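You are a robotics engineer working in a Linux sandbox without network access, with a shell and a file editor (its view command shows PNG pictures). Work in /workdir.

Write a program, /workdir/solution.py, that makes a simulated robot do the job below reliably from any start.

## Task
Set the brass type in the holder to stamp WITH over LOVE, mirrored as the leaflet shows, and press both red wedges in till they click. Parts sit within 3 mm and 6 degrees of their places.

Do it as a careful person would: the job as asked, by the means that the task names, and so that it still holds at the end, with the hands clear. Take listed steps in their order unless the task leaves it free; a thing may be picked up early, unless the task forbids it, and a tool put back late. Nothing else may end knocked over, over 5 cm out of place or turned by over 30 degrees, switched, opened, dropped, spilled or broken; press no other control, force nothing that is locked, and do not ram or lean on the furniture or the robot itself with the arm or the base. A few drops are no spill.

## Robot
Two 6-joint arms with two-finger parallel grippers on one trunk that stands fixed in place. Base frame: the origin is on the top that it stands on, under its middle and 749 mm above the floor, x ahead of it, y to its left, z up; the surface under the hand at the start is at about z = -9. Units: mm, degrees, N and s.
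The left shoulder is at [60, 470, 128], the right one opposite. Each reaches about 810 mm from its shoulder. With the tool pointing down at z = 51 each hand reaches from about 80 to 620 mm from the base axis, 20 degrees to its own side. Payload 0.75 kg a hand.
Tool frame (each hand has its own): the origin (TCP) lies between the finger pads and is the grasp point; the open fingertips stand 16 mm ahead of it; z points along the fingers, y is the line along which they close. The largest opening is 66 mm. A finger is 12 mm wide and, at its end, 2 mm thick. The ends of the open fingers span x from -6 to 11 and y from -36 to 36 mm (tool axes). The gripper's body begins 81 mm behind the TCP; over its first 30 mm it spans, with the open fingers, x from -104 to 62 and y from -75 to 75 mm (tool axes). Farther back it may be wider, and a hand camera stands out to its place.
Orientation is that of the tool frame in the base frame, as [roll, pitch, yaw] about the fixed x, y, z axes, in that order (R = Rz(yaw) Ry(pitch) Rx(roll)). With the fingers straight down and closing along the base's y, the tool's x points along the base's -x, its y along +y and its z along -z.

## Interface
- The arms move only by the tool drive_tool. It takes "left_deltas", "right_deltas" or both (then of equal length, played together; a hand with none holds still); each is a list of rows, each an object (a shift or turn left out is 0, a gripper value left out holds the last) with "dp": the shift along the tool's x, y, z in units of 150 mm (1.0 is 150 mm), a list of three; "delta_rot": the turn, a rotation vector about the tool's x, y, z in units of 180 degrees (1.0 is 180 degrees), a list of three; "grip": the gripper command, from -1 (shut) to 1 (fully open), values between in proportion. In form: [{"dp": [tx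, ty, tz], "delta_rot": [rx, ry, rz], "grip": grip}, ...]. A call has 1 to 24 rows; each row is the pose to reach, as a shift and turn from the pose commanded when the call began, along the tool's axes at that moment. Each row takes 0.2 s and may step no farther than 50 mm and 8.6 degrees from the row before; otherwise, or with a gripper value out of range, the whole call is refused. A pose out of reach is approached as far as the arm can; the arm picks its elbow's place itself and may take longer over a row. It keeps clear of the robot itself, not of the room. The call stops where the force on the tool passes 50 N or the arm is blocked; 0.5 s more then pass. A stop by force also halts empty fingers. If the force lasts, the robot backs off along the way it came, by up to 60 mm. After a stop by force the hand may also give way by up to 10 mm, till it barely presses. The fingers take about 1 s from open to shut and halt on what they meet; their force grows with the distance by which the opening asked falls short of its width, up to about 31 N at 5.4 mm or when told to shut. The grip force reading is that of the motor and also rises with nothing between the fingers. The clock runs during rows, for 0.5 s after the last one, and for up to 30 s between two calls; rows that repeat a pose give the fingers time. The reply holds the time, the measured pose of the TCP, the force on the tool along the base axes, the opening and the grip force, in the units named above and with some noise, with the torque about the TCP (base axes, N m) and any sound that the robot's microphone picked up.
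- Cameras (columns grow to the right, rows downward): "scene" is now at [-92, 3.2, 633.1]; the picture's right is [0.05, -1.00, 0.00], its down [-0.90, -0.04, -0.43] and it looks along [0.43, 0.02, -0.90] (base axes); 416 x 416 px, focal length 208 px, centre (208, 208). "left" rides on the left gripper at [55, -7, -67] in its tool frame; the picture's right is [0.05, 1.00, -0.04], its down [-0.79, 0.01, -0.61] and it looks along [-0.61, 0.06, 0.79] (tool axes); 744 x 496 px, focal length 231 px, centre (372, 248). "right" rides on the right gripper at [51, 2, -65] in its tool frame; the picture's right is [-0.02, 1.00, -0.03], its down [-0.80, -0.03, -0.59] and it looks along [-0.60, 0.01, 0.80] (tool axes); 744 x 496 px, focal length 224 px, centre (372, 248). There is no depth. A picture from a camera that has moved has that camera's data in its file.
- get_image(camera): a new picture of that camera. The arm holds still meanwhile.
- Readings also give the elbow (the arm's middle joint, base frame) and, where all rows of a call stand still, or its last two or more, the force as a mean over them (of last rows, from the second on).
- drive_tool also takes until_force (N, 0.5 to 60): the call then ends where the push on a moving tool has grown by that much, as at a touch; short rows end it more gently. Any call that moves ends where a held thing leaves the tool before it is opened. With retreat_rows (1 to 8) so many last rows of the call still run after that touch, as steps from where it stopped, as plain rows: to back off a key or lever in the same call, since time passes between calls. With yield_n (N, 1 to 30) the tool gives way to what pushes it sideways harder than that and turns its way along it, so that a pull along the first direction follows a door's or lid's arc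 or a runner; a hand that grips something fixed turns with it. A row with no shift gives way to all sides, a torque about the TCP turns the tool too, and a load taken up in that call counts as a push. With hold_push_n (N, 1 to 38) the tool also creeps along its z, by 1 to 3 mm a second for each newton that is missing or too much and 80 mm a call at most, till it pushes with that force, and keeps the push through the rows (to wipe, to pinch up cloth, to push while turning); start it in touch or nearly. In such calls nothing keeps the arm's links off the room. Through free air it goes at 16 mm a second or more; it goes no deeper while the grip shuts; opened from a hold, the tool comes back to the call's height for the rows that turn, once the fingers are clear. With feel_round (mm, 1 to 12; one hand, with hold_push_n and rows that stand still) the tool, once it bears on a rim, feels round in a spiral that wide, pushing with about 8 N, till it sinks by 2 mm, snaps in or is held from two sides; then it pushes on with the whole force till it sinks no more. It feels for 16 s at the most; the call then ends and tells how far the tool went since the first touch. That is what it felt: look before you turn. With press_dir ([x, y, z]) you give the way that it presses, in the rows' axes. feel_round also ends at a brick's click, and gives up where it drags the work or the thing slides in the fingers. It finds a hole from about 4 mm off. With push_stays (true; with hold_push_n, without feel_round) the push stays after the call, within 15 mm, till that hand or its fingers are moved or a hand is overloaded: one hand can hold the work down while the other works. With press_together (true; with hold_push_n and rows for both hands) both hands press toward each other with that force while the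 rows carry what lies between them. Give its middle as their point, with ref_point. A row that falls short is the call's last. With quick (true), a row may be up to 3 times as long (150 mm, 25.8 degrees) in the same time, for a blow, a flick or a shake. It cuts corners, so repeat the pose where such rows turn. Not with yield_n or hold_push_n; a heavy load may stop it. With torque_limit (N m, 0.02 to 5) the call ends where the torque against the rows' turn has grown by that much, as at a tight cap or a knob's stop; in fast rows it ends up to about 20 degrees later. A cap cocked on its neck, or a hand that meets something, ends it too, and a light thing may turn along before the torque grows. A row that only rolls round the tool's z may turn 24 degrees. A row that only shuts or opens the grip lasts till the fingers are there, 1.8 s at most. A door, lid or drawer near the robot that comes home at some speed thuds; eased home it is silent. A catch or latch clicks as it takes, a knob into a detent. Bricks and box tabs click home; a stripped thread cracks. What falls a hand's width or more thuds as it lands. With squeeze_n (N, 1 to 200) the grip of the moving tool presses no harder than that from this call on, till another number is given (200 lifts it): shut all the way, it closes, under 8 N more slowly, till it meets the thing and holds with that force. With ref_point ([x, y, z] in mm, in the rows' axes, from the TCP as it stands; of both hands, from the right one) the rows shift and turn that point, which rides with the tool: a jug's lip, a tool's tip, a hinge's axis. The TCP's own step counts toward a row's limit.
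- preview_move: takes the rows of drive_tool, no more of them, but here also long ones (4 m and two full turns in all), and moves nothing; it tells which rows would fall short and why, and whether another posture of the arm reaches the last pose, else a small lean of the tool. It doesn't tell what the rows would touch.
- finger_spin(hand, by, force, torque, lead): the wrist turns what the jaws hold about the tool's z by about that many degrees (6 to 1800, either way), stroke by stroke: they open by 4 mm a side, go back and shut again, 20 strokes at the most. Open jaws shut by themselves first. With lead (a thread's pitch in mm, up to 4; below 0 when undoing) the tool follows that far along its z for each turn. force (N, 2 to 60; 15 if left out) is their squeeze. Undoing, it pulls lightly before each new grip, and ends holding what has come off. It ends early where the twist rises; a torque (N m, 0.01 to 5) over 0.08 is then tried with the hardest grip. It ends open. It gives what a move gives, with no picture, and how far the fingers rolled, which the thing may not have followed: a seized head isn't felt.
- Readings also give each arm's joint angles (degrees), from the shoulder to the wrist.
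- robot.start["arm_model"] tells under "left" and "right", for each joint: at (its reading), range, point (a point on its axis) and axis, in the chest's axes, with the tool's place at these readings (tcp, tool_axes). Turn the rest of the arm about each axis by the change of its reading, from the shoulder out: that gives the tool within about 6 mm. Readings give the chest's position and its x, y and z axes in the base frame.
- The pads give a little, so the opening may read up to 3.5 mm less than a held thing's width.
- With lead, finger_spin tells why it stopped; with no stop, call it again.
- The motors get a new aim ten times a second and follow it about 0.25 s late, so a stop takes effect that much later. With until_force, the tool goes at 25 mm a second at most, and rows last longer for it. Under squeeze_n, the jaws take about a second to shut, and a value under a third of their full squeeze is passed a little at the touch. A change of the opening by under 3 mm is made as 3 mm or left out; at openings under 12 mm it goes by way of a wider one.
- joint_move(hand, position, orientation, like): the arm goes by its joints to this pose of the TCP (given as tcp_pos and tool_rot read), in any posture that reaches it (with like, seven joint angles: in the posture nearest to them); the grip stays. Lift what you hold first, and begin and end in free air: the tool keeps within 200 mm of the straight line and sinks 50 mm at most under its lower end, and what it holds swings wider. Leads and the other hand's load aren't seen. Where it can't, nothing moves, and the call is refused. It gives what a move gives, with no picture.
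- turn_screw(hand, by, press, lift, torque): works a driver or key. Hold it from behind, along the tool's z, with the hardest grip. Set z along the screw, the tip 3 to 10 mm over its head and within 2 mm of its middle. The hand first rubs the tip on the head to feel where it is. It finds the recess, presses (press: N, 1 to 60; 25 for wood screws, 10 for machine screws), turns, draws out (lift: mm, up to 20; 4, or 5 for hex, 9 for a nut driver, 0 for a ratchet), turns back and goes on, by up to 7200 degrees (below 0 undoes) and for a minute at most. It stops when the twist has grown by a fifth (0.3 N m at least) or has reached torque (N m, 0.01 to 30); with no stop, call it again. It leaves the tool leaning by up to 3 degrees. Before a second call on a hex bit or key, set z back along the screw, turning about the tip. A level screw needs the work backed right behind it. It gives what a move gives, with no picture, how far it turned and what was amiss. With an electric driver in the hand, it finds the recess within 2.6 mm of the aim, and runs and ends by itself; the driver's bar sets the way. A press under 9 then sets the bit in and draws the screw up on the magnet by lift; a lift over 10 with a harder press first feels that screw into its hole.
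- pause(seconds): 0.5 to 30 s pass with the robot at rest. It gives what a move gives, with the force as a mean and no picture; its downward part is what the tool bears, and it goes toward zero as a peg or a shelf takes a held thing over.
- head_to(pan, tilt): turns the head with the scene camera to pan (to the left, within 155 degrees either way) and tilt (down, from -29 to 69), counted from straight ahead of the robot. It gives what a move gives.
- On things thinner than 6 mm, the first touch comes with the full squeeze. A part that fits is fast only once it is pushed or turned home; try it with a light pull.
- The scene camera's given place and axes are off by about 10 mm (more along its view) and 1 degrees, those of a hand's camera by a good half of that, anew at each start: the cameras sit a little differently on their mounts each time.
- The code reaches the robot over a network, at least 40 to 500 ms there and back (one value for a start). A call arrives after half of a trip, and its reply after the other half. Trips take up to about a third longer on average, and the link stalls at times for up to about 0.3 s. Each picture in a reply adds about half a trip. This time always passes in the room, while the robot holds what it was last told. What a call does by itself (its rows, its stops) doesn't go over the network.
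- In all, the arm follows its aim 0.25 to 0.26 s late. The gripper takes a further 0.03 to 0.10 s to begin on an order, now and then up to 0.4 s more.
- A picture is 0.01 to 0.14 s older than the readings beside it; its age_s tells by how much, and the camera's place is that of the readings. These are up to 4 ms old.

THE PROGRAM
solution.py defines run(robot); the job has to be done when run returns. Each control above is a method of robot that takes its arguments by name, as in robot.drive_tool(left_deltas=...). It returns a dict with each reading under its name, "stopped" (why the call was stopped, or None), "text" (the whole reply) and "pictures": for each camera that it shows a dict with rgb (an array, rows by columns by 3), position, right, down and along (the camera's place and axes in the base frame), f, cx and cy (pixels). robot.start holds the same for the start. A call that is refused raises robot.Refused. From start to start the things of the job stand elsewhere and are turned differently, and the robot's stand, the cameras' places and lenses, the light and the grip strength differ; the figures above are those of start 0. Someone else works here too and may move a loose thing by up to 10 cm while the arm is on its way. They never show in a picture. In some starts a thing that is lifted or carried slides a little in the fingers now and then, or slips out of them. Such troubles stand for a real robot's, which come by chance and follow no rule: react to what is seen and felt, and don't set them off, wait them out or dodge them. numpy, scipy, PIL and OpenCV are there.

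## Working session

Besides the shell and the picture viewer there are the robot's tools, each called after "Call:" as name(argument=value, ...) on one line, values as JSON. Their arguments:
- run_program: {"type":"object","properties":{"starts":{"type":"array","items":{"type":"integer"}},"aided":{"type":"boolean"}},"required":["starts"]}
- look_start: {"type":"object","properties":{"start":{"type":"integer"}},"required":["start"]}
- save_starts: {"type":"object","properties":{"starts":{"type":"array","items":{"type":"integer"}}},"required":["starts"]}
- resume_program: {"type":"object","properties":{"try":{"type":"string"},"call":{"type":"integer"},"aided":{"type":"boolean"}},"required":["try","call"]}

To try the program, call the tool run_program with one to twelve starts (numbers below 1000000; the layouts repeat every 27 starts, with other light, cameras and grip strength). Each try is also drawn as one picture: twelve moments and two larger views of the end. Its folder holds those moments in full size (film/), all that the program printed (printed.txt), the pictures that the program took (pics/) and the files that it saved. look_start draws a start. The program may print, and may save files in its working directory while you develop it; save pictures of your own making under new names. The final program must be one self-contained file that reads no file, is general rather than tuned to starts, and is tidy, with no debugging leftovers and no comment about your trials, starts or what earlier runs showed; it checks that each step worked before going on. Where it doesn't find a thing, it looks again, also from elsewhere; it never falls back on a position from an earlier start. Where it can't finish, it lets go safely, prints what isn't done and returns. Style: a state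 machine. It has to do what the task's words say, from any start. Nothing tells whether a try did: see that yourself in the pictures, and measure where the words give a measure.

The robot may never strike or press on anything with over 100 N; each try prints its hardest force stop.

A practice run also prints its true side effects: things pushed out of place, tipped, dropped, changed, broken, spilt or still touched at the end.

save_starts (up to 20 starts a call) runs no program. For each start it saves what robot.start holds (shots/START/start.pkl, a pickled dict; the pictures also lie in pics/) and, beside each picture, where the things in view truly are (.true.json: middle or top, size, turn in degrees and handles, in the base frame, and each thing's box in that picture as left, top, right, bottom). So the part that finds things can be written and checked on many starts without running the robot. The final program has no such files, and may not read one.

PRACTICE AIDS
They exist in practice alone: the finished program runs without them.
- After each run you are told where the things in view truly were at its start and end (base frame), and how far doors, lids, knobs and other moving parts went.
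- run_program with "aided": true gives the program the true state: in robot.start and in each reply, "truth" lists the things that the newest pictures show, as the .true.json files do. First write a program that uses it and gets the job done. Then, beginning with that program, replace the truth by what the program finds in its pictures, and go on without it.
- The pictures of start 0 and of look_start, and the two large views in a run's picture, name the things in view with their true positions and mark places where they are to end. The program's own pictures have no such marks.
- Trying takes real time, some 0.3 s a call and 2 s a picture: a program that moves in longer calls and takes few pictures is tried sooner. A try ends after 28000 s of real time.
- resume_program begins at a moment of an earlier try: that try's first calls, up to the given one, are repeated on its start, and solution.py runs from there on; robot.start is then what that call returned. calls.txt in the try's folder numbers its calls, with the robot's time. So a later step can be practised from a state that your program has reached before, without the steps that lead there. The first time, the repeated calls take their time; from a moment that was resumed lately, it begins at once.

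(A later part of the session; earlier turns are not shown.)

Call:
run_program(starts=[38,35], aided=true)

```text
start 38: the program ran to its end; ended at 670 s after 332 calls; force stops 0; side effects: none; picture: runs/024_start38/film.png
truly, at the start (base frame, mm): letter w type middle [376.0, 338.0, 7.0], turned 39.0 degrees; letter i type middle [313.0, -225.0, 7.0], turned 4.0 degrees; letter t type middle [352.0, 417.0, 7.0], turned 69.0 degrees; letter h type middle [230.0, -140.0, 7.0], turned 2.0 degrees; letter l type middle [288.0, 265.0, 7.0], turned 127.0 degrees; letter o type middle [252.0, 409.0, 7.0], turned -72.0 degrees; letter v type middle [235.0, -256.0, 7.0], turned 168.0 degrees; letter e type middle [240.0, -194.0, 7.0], turned -108.0 degrees; locking wedge middle [501.0, 127.0, -1.0], turned 73.0 degrees; locking wedge middle [315.0, -285.0, 6.0], turned -65.0 degrees; letter f type middle [323.0, -131.0, 6.0], turned -92.0 degrees; wooden type tray middle [323.0, 348.0, -5.0], turned -76.0 degrees; letter n type middle [384.0, 289.0, 7.0], turned -76.0 degrees; letter a type middle [279.0, 336.0, 7.0], turned -76.0 degrees; wooden type tray middle [275.0, -202.0, -5.0], turned -92.0 degrees; type setting leaflet middle [626.0, -11.0, 130.0], turned -96.0 degrees
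truly, at the end (base frame, mm): letter w type middle [386.0, -4.0, 15.0], turned -96.0 degrees; letter i type middle [389.0, 19.0, 15.0], turned -96.0 degrees; letter t type middle [390.0, 35.0, 15.0], turned -96.0 degrees; letter h type middle [393.0, 58.0, 15.0], turned -96.0 degrees; letter l type middle [335.0, -4.0, 15.0], turned -96.0 degrees; letter o type middle [338.0, 18.0, 15.0], turned -96.0 degrees; letter v type middle [340.0, 43.0, 15.0], turned -96.0 degrees; letter e type middle [343.0, 66.0, 15.0], turned -97.0 degrees; locking wedge middle [345.0, 85.0, 14.0], turned 82.0 degrees; locking wedge middle [396.0, 80.0, 14.0], turned 85.0 degrees; letter a type middle [279.0, 336.0, 7.0], turned -76.0 degrees; wooden type tray middle [323.0, 348.0, -5.0], turned -76.0 degrees; letter n type middle [384.0, 289.0, 7.0], turned -76.0 degrees; wooden type tray middle [275.0, -201.0, -5.0], turned -92.0 degrees; letter f type middle [323.0, -131.0, 6.0], turned -92.0 degrees; framed proof middle [620.0, -403.0, 37.0], turned -84.0 degrees
[332 p118 670s] cpu 30.1

start 35: the program ran to its end; ended at 685 s after 333 calls; force stops 0; side effects: none; picture: runs/024_start35/film.png
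truly, at the start (base frame, mm): letter w type middle [255.0, 245.0, 12.0], turned 119.0 degrees; letter i type middle [304.0, -259.0, 12.0], turned 46.0 degrees; letter t type middle [254.0, -131.0, 12.0], turned -98.0 degrees; letter h type middle [206.0, 168.0, 12.0], turned -88.0 degrees; letter l type middle [227.0, -231.0, 12.0], turned 26.0 degrees; letter o type middle [206.0, 314.0, 12.0], turned 95.0 degrees; letter v type middle [207.0, -296.0, 12.0], turned 166.0 degrees; letter e type middle [288.0, -329.0, 12.0], turned -80.0 degrees; locking wedge middle [375.0, -34.0, 3.0], turned 174.0 degrees; locking wedge middle [283.0, 337.0, 11.0], turned 64.0 degrees; type setting leaflet middle [551.0, 27.0, 131.0], turned -96.0 degrees; letter n type middle [288.0, 189.0, 11.0], turned -82.0 degrees; letter f type middle [340.0, -166.0, 12.0], turned -102.0 degrees; wooden type tray middle [283.0, -229.0, -1.0], turned -102.0 degrees; glue bottle middle [463.0, -445.0, 81.0], turned 137.0 degrees; framed proof middle [501.0, -335.0, 43.0], turned -61.0 degrees
truly, at the end (base frame, mm): letter w type middle [310.0, -28.0, 19.0], turned -97.0 degrees; letter i type middle [313.0, -6.0, 19.0], turned 83.0 degrees; letter t type middle [315.0, 10.0, 19.0], turned -97.0 degrees; letter h type middle [317.0, 33.0, 19.0], turned -97.0 degrees; letter l type middle [260.0, -28.0, 19.0], turned -97.0 degrees; letter o type middle [263.0, -6.0, 19.0], turned 83.0 degrees; letter v type middle [265.0, 19.0, 19.0], turned -97.0 degrees; letter e type middle [269.0, 41.0, 19.0], turned -97.0 degrees; locking wedge middle [271.0, 60.0, 19.0], turned 84.0 degrees; locking wedge middle [320.0, 54.0, 19.0], turned 83.0 degrees; glue remover bottle middle [445.0, 456.0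, 107.0], turned -31.0 degrees; glue bottle middle [463.0, -445.0, 81.0], turned 137.0 degrees; wooden type tray middle [236.0, 256.0, -1.0], turned -82.0 degrees; letter a type middle [194.0, 251.0, 12.0], turned -82.0 degrees; framed proof middle [501.0, -335.0, 43.0], turned -61.0 degrees; wooden type tray middle [283.0, -229.0, -1.0], turned -102.0 degrees
[333 p118 685s] cpu 31.5
```

Call:
run_program(starts=[100,101,102,103,104,105,106,107,108,109,110,111])

```text
start 100: the program did not end by itself; ended at 269 s after 107 calls; force stops 0; side effects: none; picture: runs/025_start100/film.png
truly, at the start (base frame, mm): letter w type middle [355.0, 316.0, 11.0], turned 5.0 degrees; letter i type middle [282.0, -187.0, 11.0], turned -117.0 degrees; letter t type middle [267.0, 231.0, 11.0], turned 66.0 degrees; letter h type middle [261.0, 382.0, 11.0], turned 132.0 degrees; letter l type middle [261.0, -267.0, 11.0], turned -15.0 degrees; letter o type middle [136.0, -229.0, 11.0], turned -170.0 degrees; letter v type middle [239.0, -74.0, 11.0], turned 49.0 degrees; letter e type middle [190.0, -131.0, 11.0], turned -146.0 degrees; locking wedge middle [489.0, 273.0, 2.0], turned -116.0 degrees; locking wedge middle [353.0, 391.0, 10.0], turned -120.0 degrees; letter f type middle [310.0, -135.0, 11.0], turned -117.0 degrees; letter n type middle [363.0, 225.0, 12.0], turned -93.0 degrees; wooden type tray middle [234.0, -177.0, -1.0], turned -117.0 degrees; letter a type middle [271.0, 303.0, 12.0], turned -93.0 degrees; wooden type tray middle [319.0, 300.0, -1.0], turned -93.0 degrees; glue remover bottle middle [525.0, 434.0, 107.0], turned 16.0 degrees
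truly, at the end (base frame, mm): letter w type middle [380.0, -8.0, 18.0], turned -98.0 degrees; letter i type middle [383.0, 13.0, 18.0], turned 83.0 degrees; letter t type middle [267.0, 231.0, 11.0], turned 66.0 degrees; letter h type middle [261.0, 382.0, 11.0], turned 132.0 degrees; letter l type middle [261.0, -267.0, 11.0], turned -15.0 degrees; letter o type middle [136.0, -229.0, 11.0], turned -170.0 degrees; letter v type middle [239.0, -74.0, 11.0], turned 49.0 degrees; letter e type middle [190.0, -131.0, 11.0], turned -146.0 degrees; locking wedge middle [489.0, 273.0, 2.0], turned -116.0 degrees; locking wedge middle [353.0, 391.0, 10.0], turned -120.0 degrees; letter a type middle [271.0, 303.0, 12.0], turned -93.0 degrees; wooden type tray middle [319.0, 300.0, -1.0], turned -93.0 degrees; letter n type middle [363.0, 225.0, 12.0], turned -93.0 degrees; glue remover bottle middle [525.0, 434.0, 107.0], turned 16.0 degrees; glue bottle middle [413.0, 539.0, 81.0], turned -118.0 degrees; letter f type middle [310.0, -135.0, 11.0], turned -117.0 degrees

start 101: the program did not end by itself; ended at 438 s after 196 calls; force stops 0; side effects: ft wedge0 is still touched; picture: runs/025_start101/film.png
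truly, at the start (base frame, mm): letter w type middle [323.0, 260.0, 8.0], turned 55.0 degrees; letter i type middle [336.0, -319.0, 8.0], turned -43.0 degrees; letter t type middle [289.0, -212.0, 8.0], turned -49.0 degrees; letter h type middle [219.0, -322.0, 8.0], turned -66.0 degrees; letter l type middle [263.0, -258.0, 8.0], turned -33.0 degrees; letter o type middle [358.0, 339.0, 8.0], turned 153.0 degrees; letter v type middle [263.0, 317.0, 8.0], turned 136.0 degrees; letter e type middle [249.0, 174.0, 8.0], turned -2.0 degrees; locking wedge middle [188.0, -91.0, -1.0], turned -34.0 degrees; locking wedge middle [314.0, -396.0, 7.0], turned 125.0 degrees; letter n type middle [337.0, 178.0, 7.0], turned -98.0 degrees; wooden type tray middle [300.0, 257.0, -5.0], turned -98.0 degrees; letter a type middle [254.0, 263.0, 8.0], turned -98.0 degrees; letter f type middle [389.0, -249.0, 8.0], turned -116.0 degrees; type setting leaflet middle [564.0, 59.0, 124.0], turned -92.0 degrees; wooden type tray middle [315.0, -294.0, -5.0], turned -116.0 degrees
truly, at the end (base frame, mm): letter w type middle [361.0, -50.0, 15.0], turned -91.0 degrees; letter i type middle [361.0, -28.0, 15.0], turned 89.0 degrees; letter t type middle [361.0, -11.0, 15.0], turned -91.0 degrees; letter h type middle [362.0, 12.0, 15.0], turned -91.0 degrees; letter l type middle [263.0, -258.0, 8.0], turned -33.0 degrees; letter o type middle [358.0, 339.0, 8.0], turned 153.0 degrees; letter v type middle [263.0, 317.0, 8.0], turned 136.0 degrees; letter e type middle [249.0, 174.0, 8.0], turned -2.0 degrees; locking wedge middle [188.0, -91.0, 28.0], turned 34.0 degrees; locking wedge middle [365.0, 116.0, 5.0], turned -98.0 degrees; wooden type tray middle [315.0, -294.0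, -5.0], turned -116.0 degrees; glue remover bottle middle [437.0, 476.0, 103.0], turned -15.0 degrees; letter n type middle [337.0, 178.0, 7.0], turned -98.0 degrees; letter a type middle [254.0, 263.0, 8.0], turned -98.0 degrees; wooden type tray middle [300.0, 257.0, -5.0], turned -98.0 degrees; type setting leaflet middle [564.0, 59.0, 124.0], turned -92.0 degrees
CHECK_SLOT: the wedge doesn't sit in its place

start 102: the program ran to its end; ended at 652 s after 352 calls; force stops 0; side effects: none; picture: runs/025_start102/film.png
truly, at the start (base frame, mm): letter w type middle [317.0, 248.0, 11.0], turned -85.0 degrees; letter i type middle [294.0, -264.0, 11.0], turned -161.0 degrees; letter t type middle [180.0, 250.0, 11.0], turned 115.0 degrees; letter h type middle [183.0, -367.0, 11.0], turned 119.0 degrees; letter l type middle [190.0, -290.0, 11.0], turned 78.0 degrees; letter o type middle [176.0, -209.0, 11.0], turned -99.0 degrees; letter v type middle [250.0, 352.0, 11.0], turned -138.0 degrees; letter e type middle [350.0, 336.0, 11.0], turned 176.0 degrees; locking wedge middle [348.0, -107.0, 3.0], turned -114.0 degrees; locking wedge middle [277.0, -344.0, 10.0], turned -34.0 degrees; letter n type middle [277.0, 201.0, 11.0], turned -115.0 degrees; wooden type tray middle [268.0, 286.0, -1.0], turned -115.0 degrees; letter a type middle [227.0, 306.0, 12.0], turned -115.0 degrees; type setting leaflet middle [540.0, 25.0, 117.0], turned -91.0 degrees; letter f type middle [286.0, -206.0, 11.0], turned -90.0 degrees; wooden type tray middle [241.0, -279.0, -1.0], turned -90.0 degrees
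truly, at the end (base frame, mm): letter w type middle [295.0, -56.0, 19.0], turned -96.0 degrees; letter i type middle [297.0, -34.0, 19.0], turned -96.0 degrees; letter t type middle [299.0, -18.0, 19.0], turned -97.0 degrees; letter h type middle [301.0, 4.0, 19.0], turned 83.0 degrees; letter l type middle [245.0, -56.0, 19.0], turned -96.0 degrees; letter o type middle [247.0, -35.0, 19.0], turned -96.0 degrees; letter v type middle [250.0, -10.0, 19.0], turned -96.0 degrees; letter e type middle [253.0, 12.0, 19.0], turned -96.0 degrees; locking wedge middle [255.0, 31.0, 18.0], turned 84.0 degrees; locking wedge middle [304.0, 25.0, 18.0], turned 85.0 degrees; glue bottle middle [368.0, -520.0, 81.0], turned 155.0 degrees; letter a type middle [228.0, 306.0, 12.0], turned -115.0 degrees; framed proof middle [476.0, -413.0, 45.0], turned -77.0 degrees; wooden type tray middle [268.0, 286.0, -1.0], turned -115.0 degrees; wooden type tray middle [241.0, -279.0, -1.0], turned -90.0 degrees; letter f type middle [286.0, -206.0, 11.0], turned -90.0 degrees
[352 p119 652s] cpu 31.5

start 103: the program ran to its end; ended at 655 s after 345 calls; force stops 0; side effects: none; picture: runs/025_start103/film.png
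truly, at the start (base frame, mm): letter w type middle [336.0, 324.0, 10.0], turned 16.0 degrees; letter i type middle [296.0, -235.0, 10.0], turned 105.0 degrees; letter t type middle [219.0, -236.0, 10.0], turned 39.0 degrees; letter h type middle [167.0, -175.0, 10.0], turned -17.0 degrees; letter l type middle [233.0, 254.0, 10.0], turned -95.0 degrees; letter o type middle [206.0, 355.0, 10.0], turned 76.0 degrees; letter v type middle [193.0, -323.0, 10.0], turned -84.0 degrees; letter e type middle [295.0, -288.0, 10.0], turned -103.0 degrees; locking wedge middle [431.0, -153.0, 1.0], turned 40.0 degrees; locking wedge middle [306.0, 369.0, 9.0], turned -23.0 degrees; letter f type middle [275.0, -154.0, 10.0], turned -79.0 degrees; wooden type tray middle [245.0, -231.0, -2.0], turned -79.0 degrees; type setting leaflet middle [584.0, -6.0, 126.0], turned -89.0 degrees; letter n type middle [334.0, 254.0, 9.0], turned -80.0 degrees; letter a type middle [235.0, 309.0, 10.0], turned -80.0 degrees; framed proof middle [558.0, -364.0, 42.0], turned -133.0 degrees
truly, at the end (base frame, mm): letter w type middle [332.0, 4.0, 17.0], turned -89.0 degrees; letter i type middle [333.0, 25.0, 17.0], turned 91.0 degrees; letter t type middle [332.0, 41.0, 17.0], turned -89.0 degrees; letter h type middle [331.0, 63.0, 17.0], turned 91.0 degrees; letter l type middle [285.0, -2.0, 17.0], turned -89.0 degrees; letter o type middle [285.0, 19.0, 17.0], turned 91.0 degrees; letter v type middle [284.0, 42.0, 17.0], turned -89.0 degrees; letter e type middle [284.0, 64.0, 17.0], turned -89.0 degrees; locking wedge middle [283.0, 82.0, 16.0], turned 91.0 degrees; locking wedge middle [331.0, 83.0, 16.0], turned -89.0 degrees; glue bottle middle [356.0, 545.0, 80.0],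 turned -84.0 degrees; letter a type middle [235.0, 309.0, 10.0], turned -80.0 degrees; wooden type tray middle [279.0, 316.0, -2.0], turned -80.0 degrees; glue remover bottle middle [527.0, 341.0, 106.0], turned 158.0 degrees; letter n type middle [334.0, 254.0, 9.0], turned -80.0 degrees; wooden type tray middle [245.0, -231.0, -2.0], turned -79.0 degrees
PICK: the V is no longer where it was
[345 p123 655s] cpu 32

start 104: the program ran to its end; ended at 823 s after 413 calls; force stops 0; side effects: none; picture: runs/025_start104/film.png
truly, at the start (base frame, mm): letter w type middle [332.0, 305.0, 15.0], turned -107.0 degrees; letter i type middle [334.0, -284.0, 15.0], turned -77.0 degrees; letter t type middle [344.0, -327.0, 15.0], turned -80.0 degrees; letter h type middle [233.0, 356.0, 15.0], turned -93.0 degrees; letter l type middle [272.0, -281.0, 15.0], turned 168.0 degrees; letter o type middle [264.0, -383.0, 15.0], turned 35.0 degrees; letter v type middle [247.0, -208.0, 15.0], turned -25.0 degrees; letter e type middle [201.0, 238.0, 15.0], turned 43.0 degrees; locking wedge middle [238.0, 12.0, 7.0], turned 136.0 degrees; locking wedge middle [317.0, 354.0, 15.0], turned 41.0 degrees; letter f type middle [327.0, -189.0, 16.0], turned -76.0 degrees; wooden type tray middle [301.0, -274.0, 4.0], turned -76.0 degrees; type setting leaflet middle [568.0, 42.0, 139.0], turned -92.0 degrees; letter n type middle [316.0, 228.0, 16.0], turned -87.0 degrees; framed proof middle [593.0, -331.0, 52.0], turned -76.0 degrees; wooden type tray middle [267.0, 302.0, 4.0], turned -87.0 degrees
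truly, at the end (base frame, mm): letter w type middle [373.0, -22.0, 22.0], turned -90.0 degrees; letter i type middle [373.0, -2.0, 22.0], turned 90.0 degrees; letter t type middle [373.0, 13.0, 22.0], turned -90.0 degrees; letter h type middle [373.0, 33.0, 22.0], turned 90.0 degrees; letter l type middle [328.0, -27.0, 22.0], turned -90.0 degrees; letter o type middle [328.0, -8.0, 22.0], turned 90.0 degrees; letter v type middle [328.0, 15.0, 22.0], turned -90.0 degrees; letter e type middle [328.0, 36.0, 22.0], turned -90.0 degrees; locking wedge middle [328.0, 52.0, 21.0], turned 89.0 degrees; locking wedge middle [373.0, 52.0, 21.0], turned 91.0 degrees; glue bottle middle [352.0, 503.0, 86.0], turned 133.0 degrees; letter a type middle [222.0, 300.0, 15.0], turned -87.0 degrees; wooden type tray middle [267.0, 302.0, 4.0], turned -87.0 degrees; wooden type tray middle [301.0, -274.0, 4.0], turned -76.0 degrees; letter n type middle [316.0, 228.0, 16.0], turned -87.0 degrees; letter f type middle [327.0, -189.0, 16.0], turned -76.0 degrees
PICK: the left arm was stopped: stopped in row 6 (left hand): the held thing left the tool; the commanded pose is now the measured one
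PICK: the fingers didn't get round the wedge
[413 p143 823s] cpu 45.1

start 105: the program ran to its end; ended at 777 s after 345 calls; force stops 0; side effects: none; picture: runs/025_start105/film.png
truly, at the start (base frame, mm): letter w type middle [339.0, 375.0, 15.0], turned 88.0 degrees; letter i type middle [361.0, -163.0, 15.0], turned -82.0 degrees; letter t type middle [337.0, 474.0, 15.0], turned -154.0 degrees; letter h type middle [258.0, -127.0, 15.0], turned 139.0 degrees; letter l type middle [262.0, -203.0, 15.0], turned -16.0 degrees; letter o type middle [245.0, 473.0, 15.0], turned -175.0 degrees; letter v type middle [284.0, -294.0, 15.0], turned -62.0 degrees; letter e type middle [215.0, 332.0, 15.0], turned 114.0 degrees; locking wedge middle [168.0, 207.0, 6.0], turned 110.0 degrees; locking wedge middle [365.0, -273.0, 14.0], turned 94.0 degrees; letter f type middle [333.0, -114.0, 14.0], turned -74.0 degrees; wooden type tray middle [308.0, -200.0, 2.0], turned -74.0 degrees; type setting leaflet middle [545.0, 61.0, 138.0], turned -85.0 degrees; glue remover bottle middle [513.0, 518.0, 110.0], turned 137.0 degrees; glue bottle middle [390.0, 599.0, 84.0], turned 25.0 degrees; letter n type middle [313.0, 314.0, 15.0], turned -94.0 degrees
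truly, at the end (base frame, mm): letter w type middle [312.0, 30.0, 22.0], turned -88.0 degrees; letter i type middle [311.0, 52.0, 22.0], turned 92.0 degrees; letter t type middle [311.0, 69.0, 22.0], turned -88.0 degrees; letter h type middle [310.0, 91.0, 22.0], turned -88.0 degrees; letter l type middle [262.0, 23.0, 22.0], turned -88.0 degrees; letter o type middle [262.0, 45.0, 22.0], turned 92.0 degrees; letter v type middle [260.0, 70.0, 22.0], turned -88.0 degrees; letter e type middle [260.0, 92.0, 22.0], turned -88.0 degrees; locking wedge middle [260.0, 111.0, 21.0], turned -88.0 degrees; locking wedge middle [310.0, 112.0, 21.0], turned -89.0 degrees; glue bottle middle [390.0, 599.0, 84.0], turned 25.0 degrees; letter a type middle [225.0, 397.0, 14.0], turned -94.0 degrees; glue bottle middle [479.0, -391.0, 84.0], turned 158.0 degrees; wooden type tray middle [272.0, 393.0, 2.0], turned -94.0 degrees; letter n type middle [313.0, 314.0, 15.0], turned -94.0 degrees; glue remover bottle middle [513.0, 518.0, 110.0], turned 137.0 degrees
PICK: the W is no longer where it was
[345 p116 777s] cpu 29.8

start 106: the program ran to its end; ended at 595 s after 332 calls; force stops 0; side effects: none; picture: runs/025_start106/film.png
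truly, at the start (base frame, mm): letter w type middle [352.0, 383.0, 9.0], turned 119.0 degrees; letter i type middle [277.0, -180.0, 9.0], turned -68.0 degrees; letter t type middle [359.0, -260.0, 9.0], turned 66.0 degrees; letter h type middle [152.0, -190.0, 9.0], turned -101.0 degrees; letter l type middle [311.0, 476.0, 9.0], turned 98.0 degrees; letter o type middle [233.0, 465.0, 9.0], turned -75.0 degrees; letter v type middle [286.0, -294.0, 9.0], turned 138.0 degrees; letter e type middle [263.0, 314.0, 9.0], turned 28.0 degrees; locking wedge middle [407.0, -14.0, 0.0], turned -9.0 degrees; locking wedge middle [236.0, -216.0, 8.0], turned 134.0 degrees; letter f type middle [251.0, -125.0, 9.0], turned -52.0 degrees; wooden type tray middle [265.0, -216.0, -3.0], turned -52.0 degrees; letter n type middle [349.0, 313.0, 10.0], turned -81.0 degrees; letter a type middle [247.0, 378.0, 9.0], turned -81.0 degrees; type setting leaflet middle [583.0, 99.0, 119.0], turned -85.0 degrees; wooden type tray middle [292.0, 385.0, -3.0], turned -81.0 degrees
truly, at the end (base frame, mm): letter w type middle [340.0, 63.0, 15.0], turned -83.0 degrees; letter i type middle [336.0, 96.0, 14.0], turned -173.0 degrees; letter t type middle [325.0, 97.0, 28.0], turned -83.0 degrees; letter h type middle [152.0, -190.0, 9.0], turned -101.0 degrees; letter l type middle [311.0, 476.0, 9.0], turned 98.0 degrees; letter o type middle [233.0, 465.0, 9.0], turned -75.0 degrees; letter v type middle [286.0, -294.0, 9.0], turned 138.0 degrees; letter e type middle [263.0, 314.0, 9.0], turned 28.0 degrees; locking wedge middle [407.0, -14.0, 0.0], turned -9.0 degrees; locking wedge middle [236.0, -216.0, 8.0], turned 134.0 degrees; letter a type middle [247.0, 378.0, 9.0],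 turned -81.0 degrees; wooden type tray middle [292.0, 385.0, -3.0], turned -81.0 degrees; letter n type middle [349.0, 313.0, 10.0], turned -81.0 degrees; wooden type tray middle [265.0, -216.0, -3.0], turned -52.0 degrees; letter f type middle [251.0, -125.0, 9.0], turned -52.0 degrees
INSERT: the T catches on something on its way in
PICK: the fingers didn't get round the T
INSERT: the T catches on something on its way in
INSERT: the T catches on something on its way in
INSERT: the T catches on something on its way in
INSERT: the T catches on something on its way in
INSERT: the T catches on something on its way in
INSERT: the T catches on something on its way in
Not done: the T of line 1.
Not done: the H of line 1.
Not done: the wedge of line 1.
Not done: the L of line 2.
Not done: the O of line 2.
Not done: the V of line 2.
Not done: the E of line 2.
Not done: the wedge of line 2.
[332 p119 595s] cpu 28.7

start 107: the program ran to its end; ended at 908 s after 453 calls; force stops 0; side effects: none; picture: runs/025_start107/film.png
truly, at the start (base frame, mm): letter w type middle [325.0, 341.0, 7.0], turned -50.0 degrees; letter i type middle [327.0, -263.0, 7.0], turned -153.0 degrees; letter t type middle [256.0, 256.0, 7.0], turned 2.0 degrees; letter h type middle [267.0, -326.0, 7.0], turned -166.0 degrees; letter l type middle [266.0, -247.0, 7.0], turned 133.0 degrees; letter o type middle [248.0, 451.0, 7.0], turned 5.0 degrees; letter v type middle [246.0, -196.0, 7.0], turned -63.0 degrees; letter e type middle [346.0, 429.0, 7.0], turned -165.0 degrees; locking wedge middle [178.0, 179.0, -2.0], turned -151.0 degrees; locking wedge middle [345.0, -339.0, 6.0], turned 85.0 degrees; letter f type middle [327.0, -168.0, 7.0], turned -79.0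 degrees; type setting leaflet middle [547.0, 69.0, 132.0], turned -85.0 degrees; letter n type middle [332.0, 278.0, 7.0], turned -94.0 degrees; wooden type tray middle [300.0, -255.0, -5.0], turned -79.0 degrees; letter a type middle [253.0, 364.0, 8.0], turned -94.0 degrees; wooden type tray middle [295.0, 361.0, -5.0], turned -94.0 degrees
truly, at the end (base frame, mm): letter w type middle [334.0, -8.0, 14.0], turned -89.0 degrees; letter i type middle [334.0, 12.0, 14.0], turned -89.0 degrees; letter t type middle [334.0, 28.0, 14.0], turned -89.0 degrees; letter h type middle [333.0, 49.0, 14.0], turned 91.0 degrees; letter l type middle [287.0, -14.0, 14.0], turned -89.0 degrees; letter o type middle [287.0, 6.0, 14.0], turned -89.0 degrees; letter v type middle [287.0, 29.0, 14.0], turned -89.0 degrees; letter e type middle [287.0, 50.0, 14.0], turned -89.0 degrees; locking wedge middle [288.0, 67.0, 14.0], turned 93.0 degrees; locking wedge middle [333.0, 69.0, 13.0], turned -89.0 degrees; letter a type middle [253.0, 364.0, 8.0], turned -94.0 degrees; glue remover bottle middle [489.0, -421.0, 103.0], turned 143.0 degrees; wooden type tray middle [295.0, 361.0, -5.0], turned -94.0 degrees; letter n type middle [332.0, 278.0, 7.0], turned -94.0 degrees; wooden type tray middle [300.0, -255.0, -5.0], turned -79.0 degrees; letter f type middle [327.0, -168.0, 7.0], turned -79.0 degrees
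PRESS: the wedge of line 2 didn't click
PRESS: the wedge of line 2 didn't click
PRESS: the wedge of line 2 didn't click
PRESS: the wedge of line 2 didn't click
PRESS: the wedge of line 2 didn't click
PRESS: the wedge of line 2 didn't click
PRESS: the wedge of line 2 didn't click
PRESS: the wedge of line 2 didn't click
Not done: the wedge of line 2.
[453 p118 908s] cpu 31.6

start 108: the program ran to its end; ended at 679 s after 333 calls; force stops 0; side effects: none; picture: runs/025_start108/film.png
truly, at the start (base frame, mm): letter w type middle [339.0, 341.0, 8.0], turned 14.0 degrees; letter i type middle [338.0, -258.0, 8.0], turned -118.0 degrees; letter t type middle [250.0, 419.0, 8.0], turned 175.0 degrees; letter h type middle [248.0, -228.0, 8.0], turned 98.0 degrees; letter l type middle [269.0, -291.0, 8.0], turned 153.0 degrees; letter o type middle [269.0, -361.0, 8.0], turned -166.0 degrees; letter v type middle [233.0, 279.0, 8.0], turned 35.0 degrees; letter e type middle [373.0, -330.0, 8.0], turned -100.0 degrees; locking wedge middle [443.0, 82.0, -1.0], turned -25.0 degrees; locking wedge middle [341.0, 411.0, 7.0], turned -95.0 degrees; glue remover bottle middle [502.0, 401.0, 104.0], turned 125.0 degrees; letter n type middle [315.0, 266.0, 7.0], turned -93.0 degrees; wooden type tray middle [311.0, -278.0, -5.0], turned -80.0 degrees; wooden type tray middle [270.0, 342.0, -5.0], turned -93.0 degrees; letter a type middle [222.0, 344.0, 7.0], turned -93.0 degrees; letter f type middle [346.0, -198.0, 8.0], turned -80.0 degrees
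truly, at the end (base frame, mm): letter w type middle [348.0, -8.0, 16.0], turned -89.0 degrees; letter i type middle [348.0, 14.0, 16.0], turned -89.0 degrees; letter t type middle [348.0, 30.0, 16.0], turned -89.0 degrees; letter h type middle [347.0, 53.0, 16.0], turned -89.0 degrees; letter l type middle [298.0, -15.0, 16.0], turned -89.0 degrees; letter o type middle [298.0, 7.0, 16.0], turned -89.0 degrees; letter v type middle [297.0, 32.0, 16.0], turned -89.0 degrees; letter e type middle [297.0, 55.0, 16.0], turned -89.0 degrees; locking wedge middle [297.0, 73.0, 15.0], turned 90.0 degrees; locking wedge middle [347.0, 74.0, 15.0], turned -91.0 degrees; glue remover bottle middle [502.0, 401.0, 104.0], turned 125.0 degrees; letter a type middle [222.0, 344.0, 7.0], turned -93.0 degrees; wooden type tray middle [270.0, 341.0, -5.0], turned -93.0 degrees; letter n type middle [315.0, 266.0, 7.0], turned -93.0 degrees; wooden type tray middle [311.0, -278.0, -5.0], turned -80.0 degrees; letter f type middle [346.0, -198.0, 8.0], turned -80.0 degrees
[333 p119 679s] cpu 31.7

start 109: the program ran to its end; ended at 649 s after 343 calls; force stops 0; side effects: none; picture: runs/025_start109/film.png
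truly, at the start (base frame, mm): letter w type middle [361.0, 318.0, 9.0], turned -39.0 degrees; letter i type middle [384.0, -257.0, 9.0], turned 13.0 degrees; letter t type middle [224.0, -243.0, 9.0], turned 58.0 degrees; letter h type middle [360.0, -389.0, 9.0], turned -25.0 degrees; letter l type middle [284.0, -298.0, 9.0], turned 80.0 degrees; letter o type middle [275.0, 412.0, 9.0], turned -126.0 degrees; letter v type middle [282.0, 229.0, 9.0], turned -11.0 degrees; letter e type middle [410.0, -305.0, 9.0], turned 36.0 degrees; locking wedge middle [430.0, 17.0, 0.0], turned 62.0 degrees; locking wedge middle [324.0, 415.0, 8.0], turned 83.0 degrees; letter f type middle [316.0, -203.0, 9.0], turned -53.0 degrees; letter n type middle [358.0, 256.0, 9.0], turned -82.0 degrees; wooden type tray middle [330.0, -294.0, -4.0], turned -53.0 degrees; type setting leaflet middle [589.0, 131.0, 116.0], turned -83.0 degrees; letter a type middle [262.0, 324.0, 8.0], turned -82.0 degrees; wooden type tray middle [304.0, 330.0, -4.0], turned -82.0 degrees
truly, at the end (base frame, mm): letter w type middle [362.0, -2.0, 16.0], turned -84.0 degrees; letter i type middle [360.0, 20.0, 16.0], turned -84.0 degrees; letter t type middle [358.0, 37.0, 16.0], turned -84.0 degrees; letter h type middle [356.0, 59.0, 16.0], turned 96.0 degrees; letter l type middle [313.0, -12.0, 16.0], turned -84.0 degrees; letter o type middle [311.0, 9.0, 16.0], turned 96.0 degrees; letter v type middle [309.0, 34.0, 16.0], turned -84.0 degrees; letter e type middle [306.0, 57.0, 16.0], turned -84.0 degrees; locking wedge middle [304.0, 76.0, 15.0], turned 97.0 degrees; locking wedge middle [354.0, 81.0, 15.0], turned 95.0 degrees; letter a type middle [262.0, 324.0, 8.0], turned -82.0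 degrees; wooden type tray middle [304.0, 330.0, -4.0], turned -82.0 degrees; glue bottle middle [526.0, 449.0, 78.0], turned -126.0 degrees; wooden type tray middle [330.0, -294.0, -4.0], turned -53.0 degrees; glue remover bottle middle [553.0, -455.0, 104.0], turned -100.0 degrees; letter n type middle [358.0, 256.0, 9.0], turned -82.0 degrees
[343 p120 649s] cpu 32.5

start 110: the program ran to its end; ended at 599 s after 310 calls; force stops 0; side effects: none; picture: runs/025_start110/film.png
truly, at the start (base frame, mm): letter w type middle [333.0, 373.0, 13.0], turned 46.0 degrees; letter i type middle [388.0, -247.0, 13.0], turned -27.0 degrees; letter t type middle [320.0, 438.0, 13.0], turned 49.0 degrees; letter h type middle [226.0, 399.0, 13.0], turned -2.0 degrees; letter l type middle [272.0, -185.0, 13.0], turned 85.0 degrees; letter o type middle [292.0, 266.0, 13.0], turned -33.0 degrees; letter v type middle [281.0, -338.0, 13.0], turned 89.0 degrees; letter e type middle [296.0, -273.0, 13.0], turned 16.0 degrees; locking wedge middle [154.0, 282.0, 5.0], turned 163.0 degrees; locking wedge middle [372.0, -336.0, 13.0], turned -124.0 degrees; glue remover bottle middle [443.0, 544.0, 110.0], turned 161.0 degrees; letter f type middle [368.0, -181.0, 14.0], turned -83.0 degrees; letter n type middle [379.0, 288.0, 13.0], turned -71.0 degrees; wooden type tray middle [309.0, 346.0, 2.0], turned -71.0 degrees; letter a type middle [265.0, 331.0, 13.0], turned -71.0 degrees; wooden type tray middle [331.0, -264.0, 2.0], turned -83.0 degrees
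truly, at the end (base frame, mm): letter w type middle [362.0, -1.0, 21.0], turned -85.0 degrees; letter i type middle [360.0, 19.0, 21.0], turned 95.0 degrees; letter t type middle [359.0, 35.0, 21.0], turned -85.0 degrees; letter h type middle [357.0, 56.0, 21.0], turned -85.0 degrees; letter l type middle [316.0, -11.0, 21.0], turned -85.0 degrees; letter o type middle [314.0, 9.0, 21.0], turned -85.0 degrees; letter v type middle [311.0, 33.0, 21.0], turned -85.0 degrees; letter e type middle [309.0, 54.0, 21.0], turned -85.0 degrees; locking wedge middle [355.0, 76.0, 20.0], turned 94.0 degrees; locking wedge middle [308.0, 71.0, 20.0], turned -84.0 degrees; glue remover bottle middle [443.0, 544.0, 110.0], turned 161.0 degrees; letter a type middle [265.0, 331.0, 13.0], turned -71.0 degrees; wooden type tray middle [310.0, 346.0, 2.0], turned -71.0 degrees; letter n type middle [379.0, 288.0, 13.0], turned -71.0 degrees; glue bottle middle [519.0, -327.0, 84.0], turned 179.0 degrees; wooden type tray middle [331.0, -264.0, 2.0], turned -83.0 degrees
[310 p109 599s] cpu 26.9

start 111: the program ran to its end; ended at 619 s after 318 calls; force stops 0; side effects: none; picture: runs/025_start111/film.png
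truly, at the start (base frame, mm): letter w type middle [386.0, 286.0, 9.0], turned -5.0 degrees; letter i type middle [332.0, -321.0, 9.0], turned -134.0 degrees; letter t type middle [337.0, 368.0, 9.0], turned 93.0 degrees; letter h type middle [311.0, -222.0, 9.0], turned 6.0 degrees; letter l type middle [397.0, 383.0, 9.0], turned 36.0 degrees; letter o type middle [291.0, 251.0, 9.0], turned 98.0 degrees; letter v type middle [228.0, -336.0, 9.0], turned -102.0 degrees; letter e type middle [236.0, -276.0, 9.0], turned -7.0 degrees; locking wedge middle [214.0, 92.0, 1.0], turned 98.0 degrees; letter a type middle [309.0, 309.0, 9.0], turned -96.0 degrees; wooden type tray middle [351.0, 304.0, -3.0], turned -96.0 degrees; letter n type middle [385.0, 227.0, 9.0], turned -96.0 degrees; type setting leaflet middle [579.0, 44.0, 120.0], turned -88.0 degrees; letter f type middle [362.0, -274.0, 9.0], turned -128.0 degrees; wooden type tray middle [284.0, -305.0, -3.0], turned -128.0 degrees
truly, at the end (base frame, mm): letter w type middle [375.0, -25.0, 17.0], turned -87.0 degrees; letter i type middle [374.0, -4.0, 17.0], turned 93.0 degrees; letter t type middle [373.0, 12.0, 17.0], turned -87.0 degrees; letter h type middle [372.0, 34.0, 17.0], turned -87.0 degrees; letter l type middle [326.0, -33.0, 17.0], turned -87.0 degrees; letter o type middle [325.0, -12.0, 17.0], turned 93.0 degrees; letter v type middle [324.0, 13.0, 17.0], turned -87.0 degrees; letter e type middle [323.0, 35.0, 17.0], turned -87.0 degrees; locking wedge middle [322.0, 53.0, 16.0], turned 94.0 degrees; locking wedge middle [371.0, 55.0, 16.0], turned -87.0 degrees; letter a type middle [309.0, 309.0, 9.0], turned -96.0 degrees; wooden type tray middle [351.0, 304.0, -3.0], turned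 -96.0 degrees; wooden type tray middle [284.0, -305.0, -3.0], turned -128.0 degrees; letter f type middle [362.0, -274.0, 9.0], turned -128.0 degrees; letter n type middle [385.0, 227.0, 9.0], turned -96.0 degrees; framed proof middle [596.0, -344.0, 42.0], turned -153.0 degrees
[318 p107 618s] cpu 26.5
```

```bash
cd /workdir; for s in 100 101 102; do ls -la --time-style=full-iso runs/025_start$s; tail -4 runs/025_start$s/calls.txt; cat runs/025_start$s/printed.txt; done; df -h /workdir /tmp; free -m; python3 dev/verdict.py 025
```

```text
total 1200
drwxr-xr-x  4 agent agent    4096 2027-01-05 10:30:24.269816961 +0000 .
drwxr-xr-x 78 agent agent    4096 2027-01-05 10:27:17.909810150 +0000 ..
-rw-r--r--  1 agent agent    2272 1970-01-01 00:00:00.000000000 +0000 calls.txt
drwxr-xr-x  2 agent agent    4096 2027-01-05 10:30:24.210719889 +0000 film
-rw-r--r--  1 agent agent 1101724 1970-01-01 00:00:00.000000000 +0000 film.png
drwxr-xr-x  2 agent agent    4096 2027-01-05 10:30:11.838468576 +0000 pics
-rw-r--r--  1 agent agent       0 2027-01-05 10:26:48.650450807 +0000 printed.txt
-rw-r--r--  1 agent agent  104499 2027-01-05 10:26:48.261355101 +0000 solution.py
104 263.8 s drive_tool
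105 264.3 s get_image
106 267.7 s drive_tool
107 268.2 s get_image
total 1144
drwxr-xr-x  4 agent agent    4096 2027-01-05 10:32:55.125822475 +0000 .
drwxr-xr-x 78 agent agent    4096 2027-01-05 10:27:17.909810150 +0000 ..
-rw-r--r--  1 agent agent    4285 1970-01-01 00:00:00.000000000 +0000 calls.txt
drwxr-xr-x  2 agent agent    4096 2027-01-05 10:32:55.097822474 +0000 film
-rw-r--r--  1 agent agent 1032387 1970-01-01 00:00:00.000000000 +0000 film.png
drwxr-xr-x  2 agent agent    4096 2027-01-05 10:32:37.667594934 +0000 pics
-rw-r--r--  1 agent agent      47 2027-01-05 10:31:39.901819726 +0000 printed.txt
-rw-r--r--  1 agent agent  104499 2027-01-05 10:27:02.303084734 +0000 solution.py
193 432.8 s get_image
194 434.9 s drive_tool
195 437.3 s drive_tool
196 437.6 s get_image
CHECK_SLOT: the wedge doesn't sit in its place
total 3844
drwxr-xr-x  4 agent agent    4096 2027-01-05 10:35:28.862283610 +0000 .
drwxr-xr-x 78 agent agent    4096 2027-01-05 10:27:17.909810150 +0000 ..
-rw-r--r--  1 agent agent    7825 1970-01-01 00:00:00.000000000 +0000 calls.txt
drwxr-xr-x  2 agent agent    4096 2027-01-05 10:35:28.713828088 +0000 film
-rw-r--r--  1 agent agent 1127016 1970-01-01 00:00:00.000000000 +0000 film.png
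-rw-r--r--  1 agent agent 2628742 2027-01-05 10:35:12.273827488 +0000 log.pkl
-rw-r--r--  1 agent agent   29880 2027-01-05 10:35:12.277311929 +0000 notes.txt
drwxr-xr-x  2 agent agent   12288 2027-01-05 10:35:09.189378903 +0000 pics
-rw-r--r--  1 agent agent      25 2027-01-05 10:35:12.277311929 +0000 printed.txt
-rw-r--r--  1 agent agent  104499 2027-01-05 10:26:48.537333644 +0000 solution.py
349 641.0 s drive_tool
350 646.0 s drive_tool
351 646.1 s get_image
352 651.5 s drive_tool
[352 p119 652s] cpu 31.5
Filesystem      Size  Used Avail Use% Mounted on
/dev/vda        252G  5.8G   76G   8% /
/dev/vda        252G  5.8G   76G   8% /
               total        used        free      shared  buff/cache   available
Mem:            3983         341        3602          13         265        3641
Swap:              0           0           0
/workdir/runs/025_start100 no notes
/workdir/runs/025_start101 no notes
025_start102 OK  [352 p119 652s] cpu 31.5 snaps 2 ['24.4', '26.1'] picks 12 search 0
025_start103 OK  [345 p123 655s] cpu 32 snaps 2 ['10.1', '11.3'] picks 12 search 0
     [229 p82 432s] SETBACK the V is no longer where it was
025_start104 OK  [413 p143 823s] cpu 45.1 snaps 2 ['21.4', '11.5'] picks 16 search 3
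     [174 p60 378s] SETBACK the left arm was stopped: stopped in row 6 (left hand): the held thing left the tool; the commanded pose is now the measured one
     [360 p126 710s] SETBACK the fingers didn't get round the wedge
025_start105 OK  [345 p116 777s] cpu 29.8 snaps 2 ['15.4', '13.8'] picks 12 search 0
     [46 p16 130s] SETBACK the W is no longer where it was
025_start106 FAIL [332 p119 595s] cpu 28.7 snaps 0 [] picks 10 search 0
     [106 p39 222s] SETBACK minor: caught T 13
     [110 p41 226s] SETBACK minor: caught T 13
     [114 p43 231s] SETBACK minor: caught T 13
     [114 p43 231s] SETBACK the T catches on something on its way in
     [132 p48 269s] SETBACK the fingers didn't get round the T
     [152 p55 300s] SETBACK minor: caught T 13
     [156 p57 305s] SETBACK minor: caught T 13
     [160 p59 309s] SETBACK minor: caught T 13
     [160 p59 309s] SETBACK the T catches on something on its way in
     [185 p67 352s] SETBACK minor: caught T 13
     [189 p69 356s] SETBACK minor: caught T 13
     [193 p71 361s] SETBACK minor: caught T 13
     [193 p71 361s] SETBACK the T catches on something on its way in
     [218 p79 409s] SETBACK minor: caught T 13
     [222 p81 413s] SETBACK minor: caught T 13
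     [226 p83 418s] SETBACK minor: caught T 13
     [226 p83 418s] SETBACK the T catches on something on its way in
     [251 p91 463s] SETBACK minor: caught T 13
     [255 p93 468s] SETBACK minor: caught T 13
     [259 p95 472s] SETBACK minor: caught T 13
     [259 p95 472s] SETBACK the T catches on something on its way in
     [284 p103 515s] SETBACK minor: caught T 13
     [288 p105 520s] SETBACK minor: caught T 13
     [292 p107 525s] SETBACK minor: caught T 13
     [292 p107 525s] SETBACK the T catches on something on its way in
     [317 p115 570s] SETBACK minor: caught T 13
     [321 p117 575s] SETBACK minor: caught T 13
     [325 p119 579s] SETBACK minor: caught T 13
     [325 p119 579s] SETBACK the T catches on something on its way in
025_start107 FAIL [453 p118 908s] cpu 31.6 snaps 1 ['14.3'] picks 10 search 0
     [328 p111 690s] SETBACK the wedge of line 2 didn't click
     [346 p112 720s] SETBACK the wedge of line 2 didn't click
     [363 p113 750s] SETBACK the wedge of line 2 didn't click
     [380 p114 779s] SETBACK the wedge of line 2 didn't click
     [398 p115 810s] SETBACK the wedge of line 2 didn't click
     [415 p116 839s] SETBACK the wedge of line 2 didn't click
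     [433 p117 870s] SETBACK the wedge of line 2 didn't click
     [450 p118 899s] SETBACK the wedge of line 2 didn't click
025_start108 OK  [333 p119 679s] cpu 31.7 snaps 2 ['13.2', '9.5'] picks 11 search 0
025_start109 OK  [343 p120 649s] cpu 32.5 snaps 2 ['21.6', '20.7'] picks 11 search 1
025_start110 OK  [310 p109 599s] cpu 26.9 snaps 2 ['19.2', '17.6'] picks 10 search 2
025_start111 OK  [318 p107 618s] cpu 26.5 snaps 2 ['24.8', '30.2'] picks 10 search 0
```

```bash
cd /workdir && awk -F'[][ ]' '$2>=60 && $2<=116' runs/025_start106/notes.txt | grep -v "calibration\|holder " | cut -c1-220
```

```text
[60 p22 136s] STATE CHECK_SLOT
[61 p23 136s] SET W 0.935 [-0.49 0.36 0.18] -0.568 0.604
[61 p23 136s] STATE CHOOSE
[61 p23 136s] STATE INSPECT
[64 p24 146s] found T 0.932 [ 356.11 -258.7 7.94] -3.34 [0. 0. 1.] 65.7
[64 p24 146s] found I 0.947 [ 273.99 -178.8 7.77] -3.62 [-0.01 0.02 1. ] 112
[64 p24 146s] found wedge 0.976 [ 233.02 -214.93 9.02] -1.26 [0. 0. 1.] 135
[64 p24 146s] STATE PLAN
[64 p24 146s] plan I left costs 0.526 2.53 0 grasp z [-0.5 0. -0.87] to [334.11 84.43 5.64] [0. 0. 1.]
[64 p24 146s] STATE PICK
[68 p25 157s] track 0.779 [-0.4 -0.03 -0.09 -0.33 0.12 0.47] ground -3.87
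[70 p26 159s] track 0.745 [0.17 0.03 0.16 0.38 0.25 0.34] ground -3.65
[72 p27 162s] track 0.711 [-0.01 -0.36 -0.12 -0.5 -0.13 -0.26] ground -3.8
[72 p27 162s] at grasp [ 0.68 -0.06 -1.04 -0.23 0.49 0.14] 32.9
[73 p27 163s] closed 22.9 23.8 20.7
[75 p28 165s] in hand I 0.717 [ 0.5 0.1 0. -0. -0.4 -0.1] 0.769 [ 3.5 0.1 -1.6 -0. 31.6 0. ]
[75 p28 165s] STATE INSERT
[78 p29 172s] in hand I 0.743 [ 0. -0. -0.1 0. 0. -0.3] 0.816 [ 0.7 -0. -0.2 0.1 11.2 -0.2]
[78 p29 172s] over slot [-3.51 0.37 34.99 -0.11 11.39 -0. ]
[80 p30 174s] in hand I 0.818 [ 0.4 0. -0.3 0. -0.5 -0. ] 0.801 [-0.2 0. -0. 0. -8.2 -0. ]
[80 p30 174s] over slot [-3.6 0.8 25.64 0.02 -0.08 -0.15]
[82 p31 176s] in hand I 0.557 [ 0. -0. -0.3 -0. -0.3 0.1] 0.739 [ 3.4 -0. 3.1 0. 3.3 -0.1]
[82 p31 176s] over slot [-1.47 -0.09 8.91 0.02 3.13 0.01]
[83 p31 178s] down [-4.03 0.07 5.67 -0.37 -0.4 0.18]
[84 p31 180s] slid [ 0.2 2.72 5.61 -0.14 -0.33 0.35]
[86 p31 184s] STATE CHECK_SLOT
[87 p32 184s] SET I 0.771 [-1.23 1.28 0.29] 0.319 1.29
[87 p32 184s] STATE CHOOSE
[87 p32 184s] STATE INSPECT
[91 p33 194s] found T 0.963 [ 355.91 -259.31 8.39] -2.88 [-0.01 0. 1. ] 65.7
[91 p33 194s] STATE PLAN
[91 p33 194s] plan T right costs 0.106 2.78 0 grasp z [-0.34 0. -0.94] to [332.46 99.42 6.28] [0. 0. 1.]
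[91 p33 194s] STATE PICK
[93 p34 198s] track 0.977 [-0.56 0.03 0.36 -0.32 0.88 -0.15] ground -2.91
[95 p35 200s] track 0.976 [-0.18 -0.05 0.43 -0.15 0.51 0.13] ground -2.63
[97 p36 202s] track 0.974 [-0.1 0.06 -0.1 -0.01 0.29 0.05] ground -2.81
[97 p36 202s] at grasp [-0.15 -0.13 -0.77 0.18 -0.17 0.31] 32.9
[98 p36 204s] closed 23.2 23.9 21.4
[100 p37 206s] in hand T 0.962 [-0.4 -0. -0.9 0.1 -0.7 0.2] 0.967 [-0.3 0.1 -1.2 -0. -0.9 -0. ]
[100 p37 206s] STATE INSERT
[103 p38 217s] in hand T 0.954 [ 0. 0. -0.2 0.1 -0.1 -0.3] 0.962 [ 0.5 0. -0.2 0. 0.8 -0.2]
[103 p38 217s] over slot [-4.39 -1.5 35.24 -0.1 -0.27 0.52]
[105 p39 220s] in hand T 0.958 [ 0.1 0.1 -0.1 -0.2 0.1 -0.1] 0.962 [ 0.7 0. -0.1 -0.1 1.5 0. ]
[105 p39 220s] over slot [-4.37 -0.15 28.06 0.39 0.05 0.36]
[106 p39 222s] surprise right [ 0.43 1.15 6.03 0.62 -0.38 0.12]
[106 p39 222s] SETBACK minor: caught T 13
[107 p40 222s] in hand T 0.961 [ 0. 0. -0. -0.1 -0. -0.1] 0.964 [ 0.5 0. -0. -0. 1. -0. ]
[107 p40 222s] over slot [-5.85 0.58 18.95 0.56 0.7 0.26]
[109 p41 224s] in hand T 0.96 [ 0. 0. -0. -0.1 0. -0. ] 0.964 [ 0.4 0. -0.1 -0. 0.9 0.1]
[109 p41 224s] over slot [-4.54 -0.07 26.41 0.11 0.12 -0.01]
[110 p41 226s] surprise right [ 0.49 0.55 5.61 0.51 -0.18 -0.02]
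[110 p41 226s] SETBACK minor: caught T 13
[111 p42 226s] in hand T 0.961 [-0. 0. 0. -0.1 -0. -0.1] 0.964 [ 0.2 0. -0. -0.1 0.5 0. ]
[111 p42 226s] over slot [-5.14 0.71 19.05 0.28 0.64 0.04]
[112 p42 229s] surprise right [-0.45 -0.6 -4.64 0.05 0.03 0.18]
[113 p43 229s] in hand T 0.956 [ 0. 0. -0. -0. 0. -0.] 0.963 [ 0.4 0. -0. -0. 0.8 0. ]
[113 p43 229s] over slot [-4.09 -0.38 22.34 -0.04 0.2 0.17]
[114 p43 231s] surprise right [ 1.04 1.32 6.08 0.62 -0.43 -0.02]
[114 p43 231s] SETBACK minor: caught T 13
[114 p43 231s] SETBACK the T catches on something on its way in
[114 p43 231s] STATE RECOVER
[115 p43 233s] STATE PUT_DOWN
[116 p43 234s] sync right [ 0.01 1.44 0.81 -0.06 -0.19 -0.07] None
```

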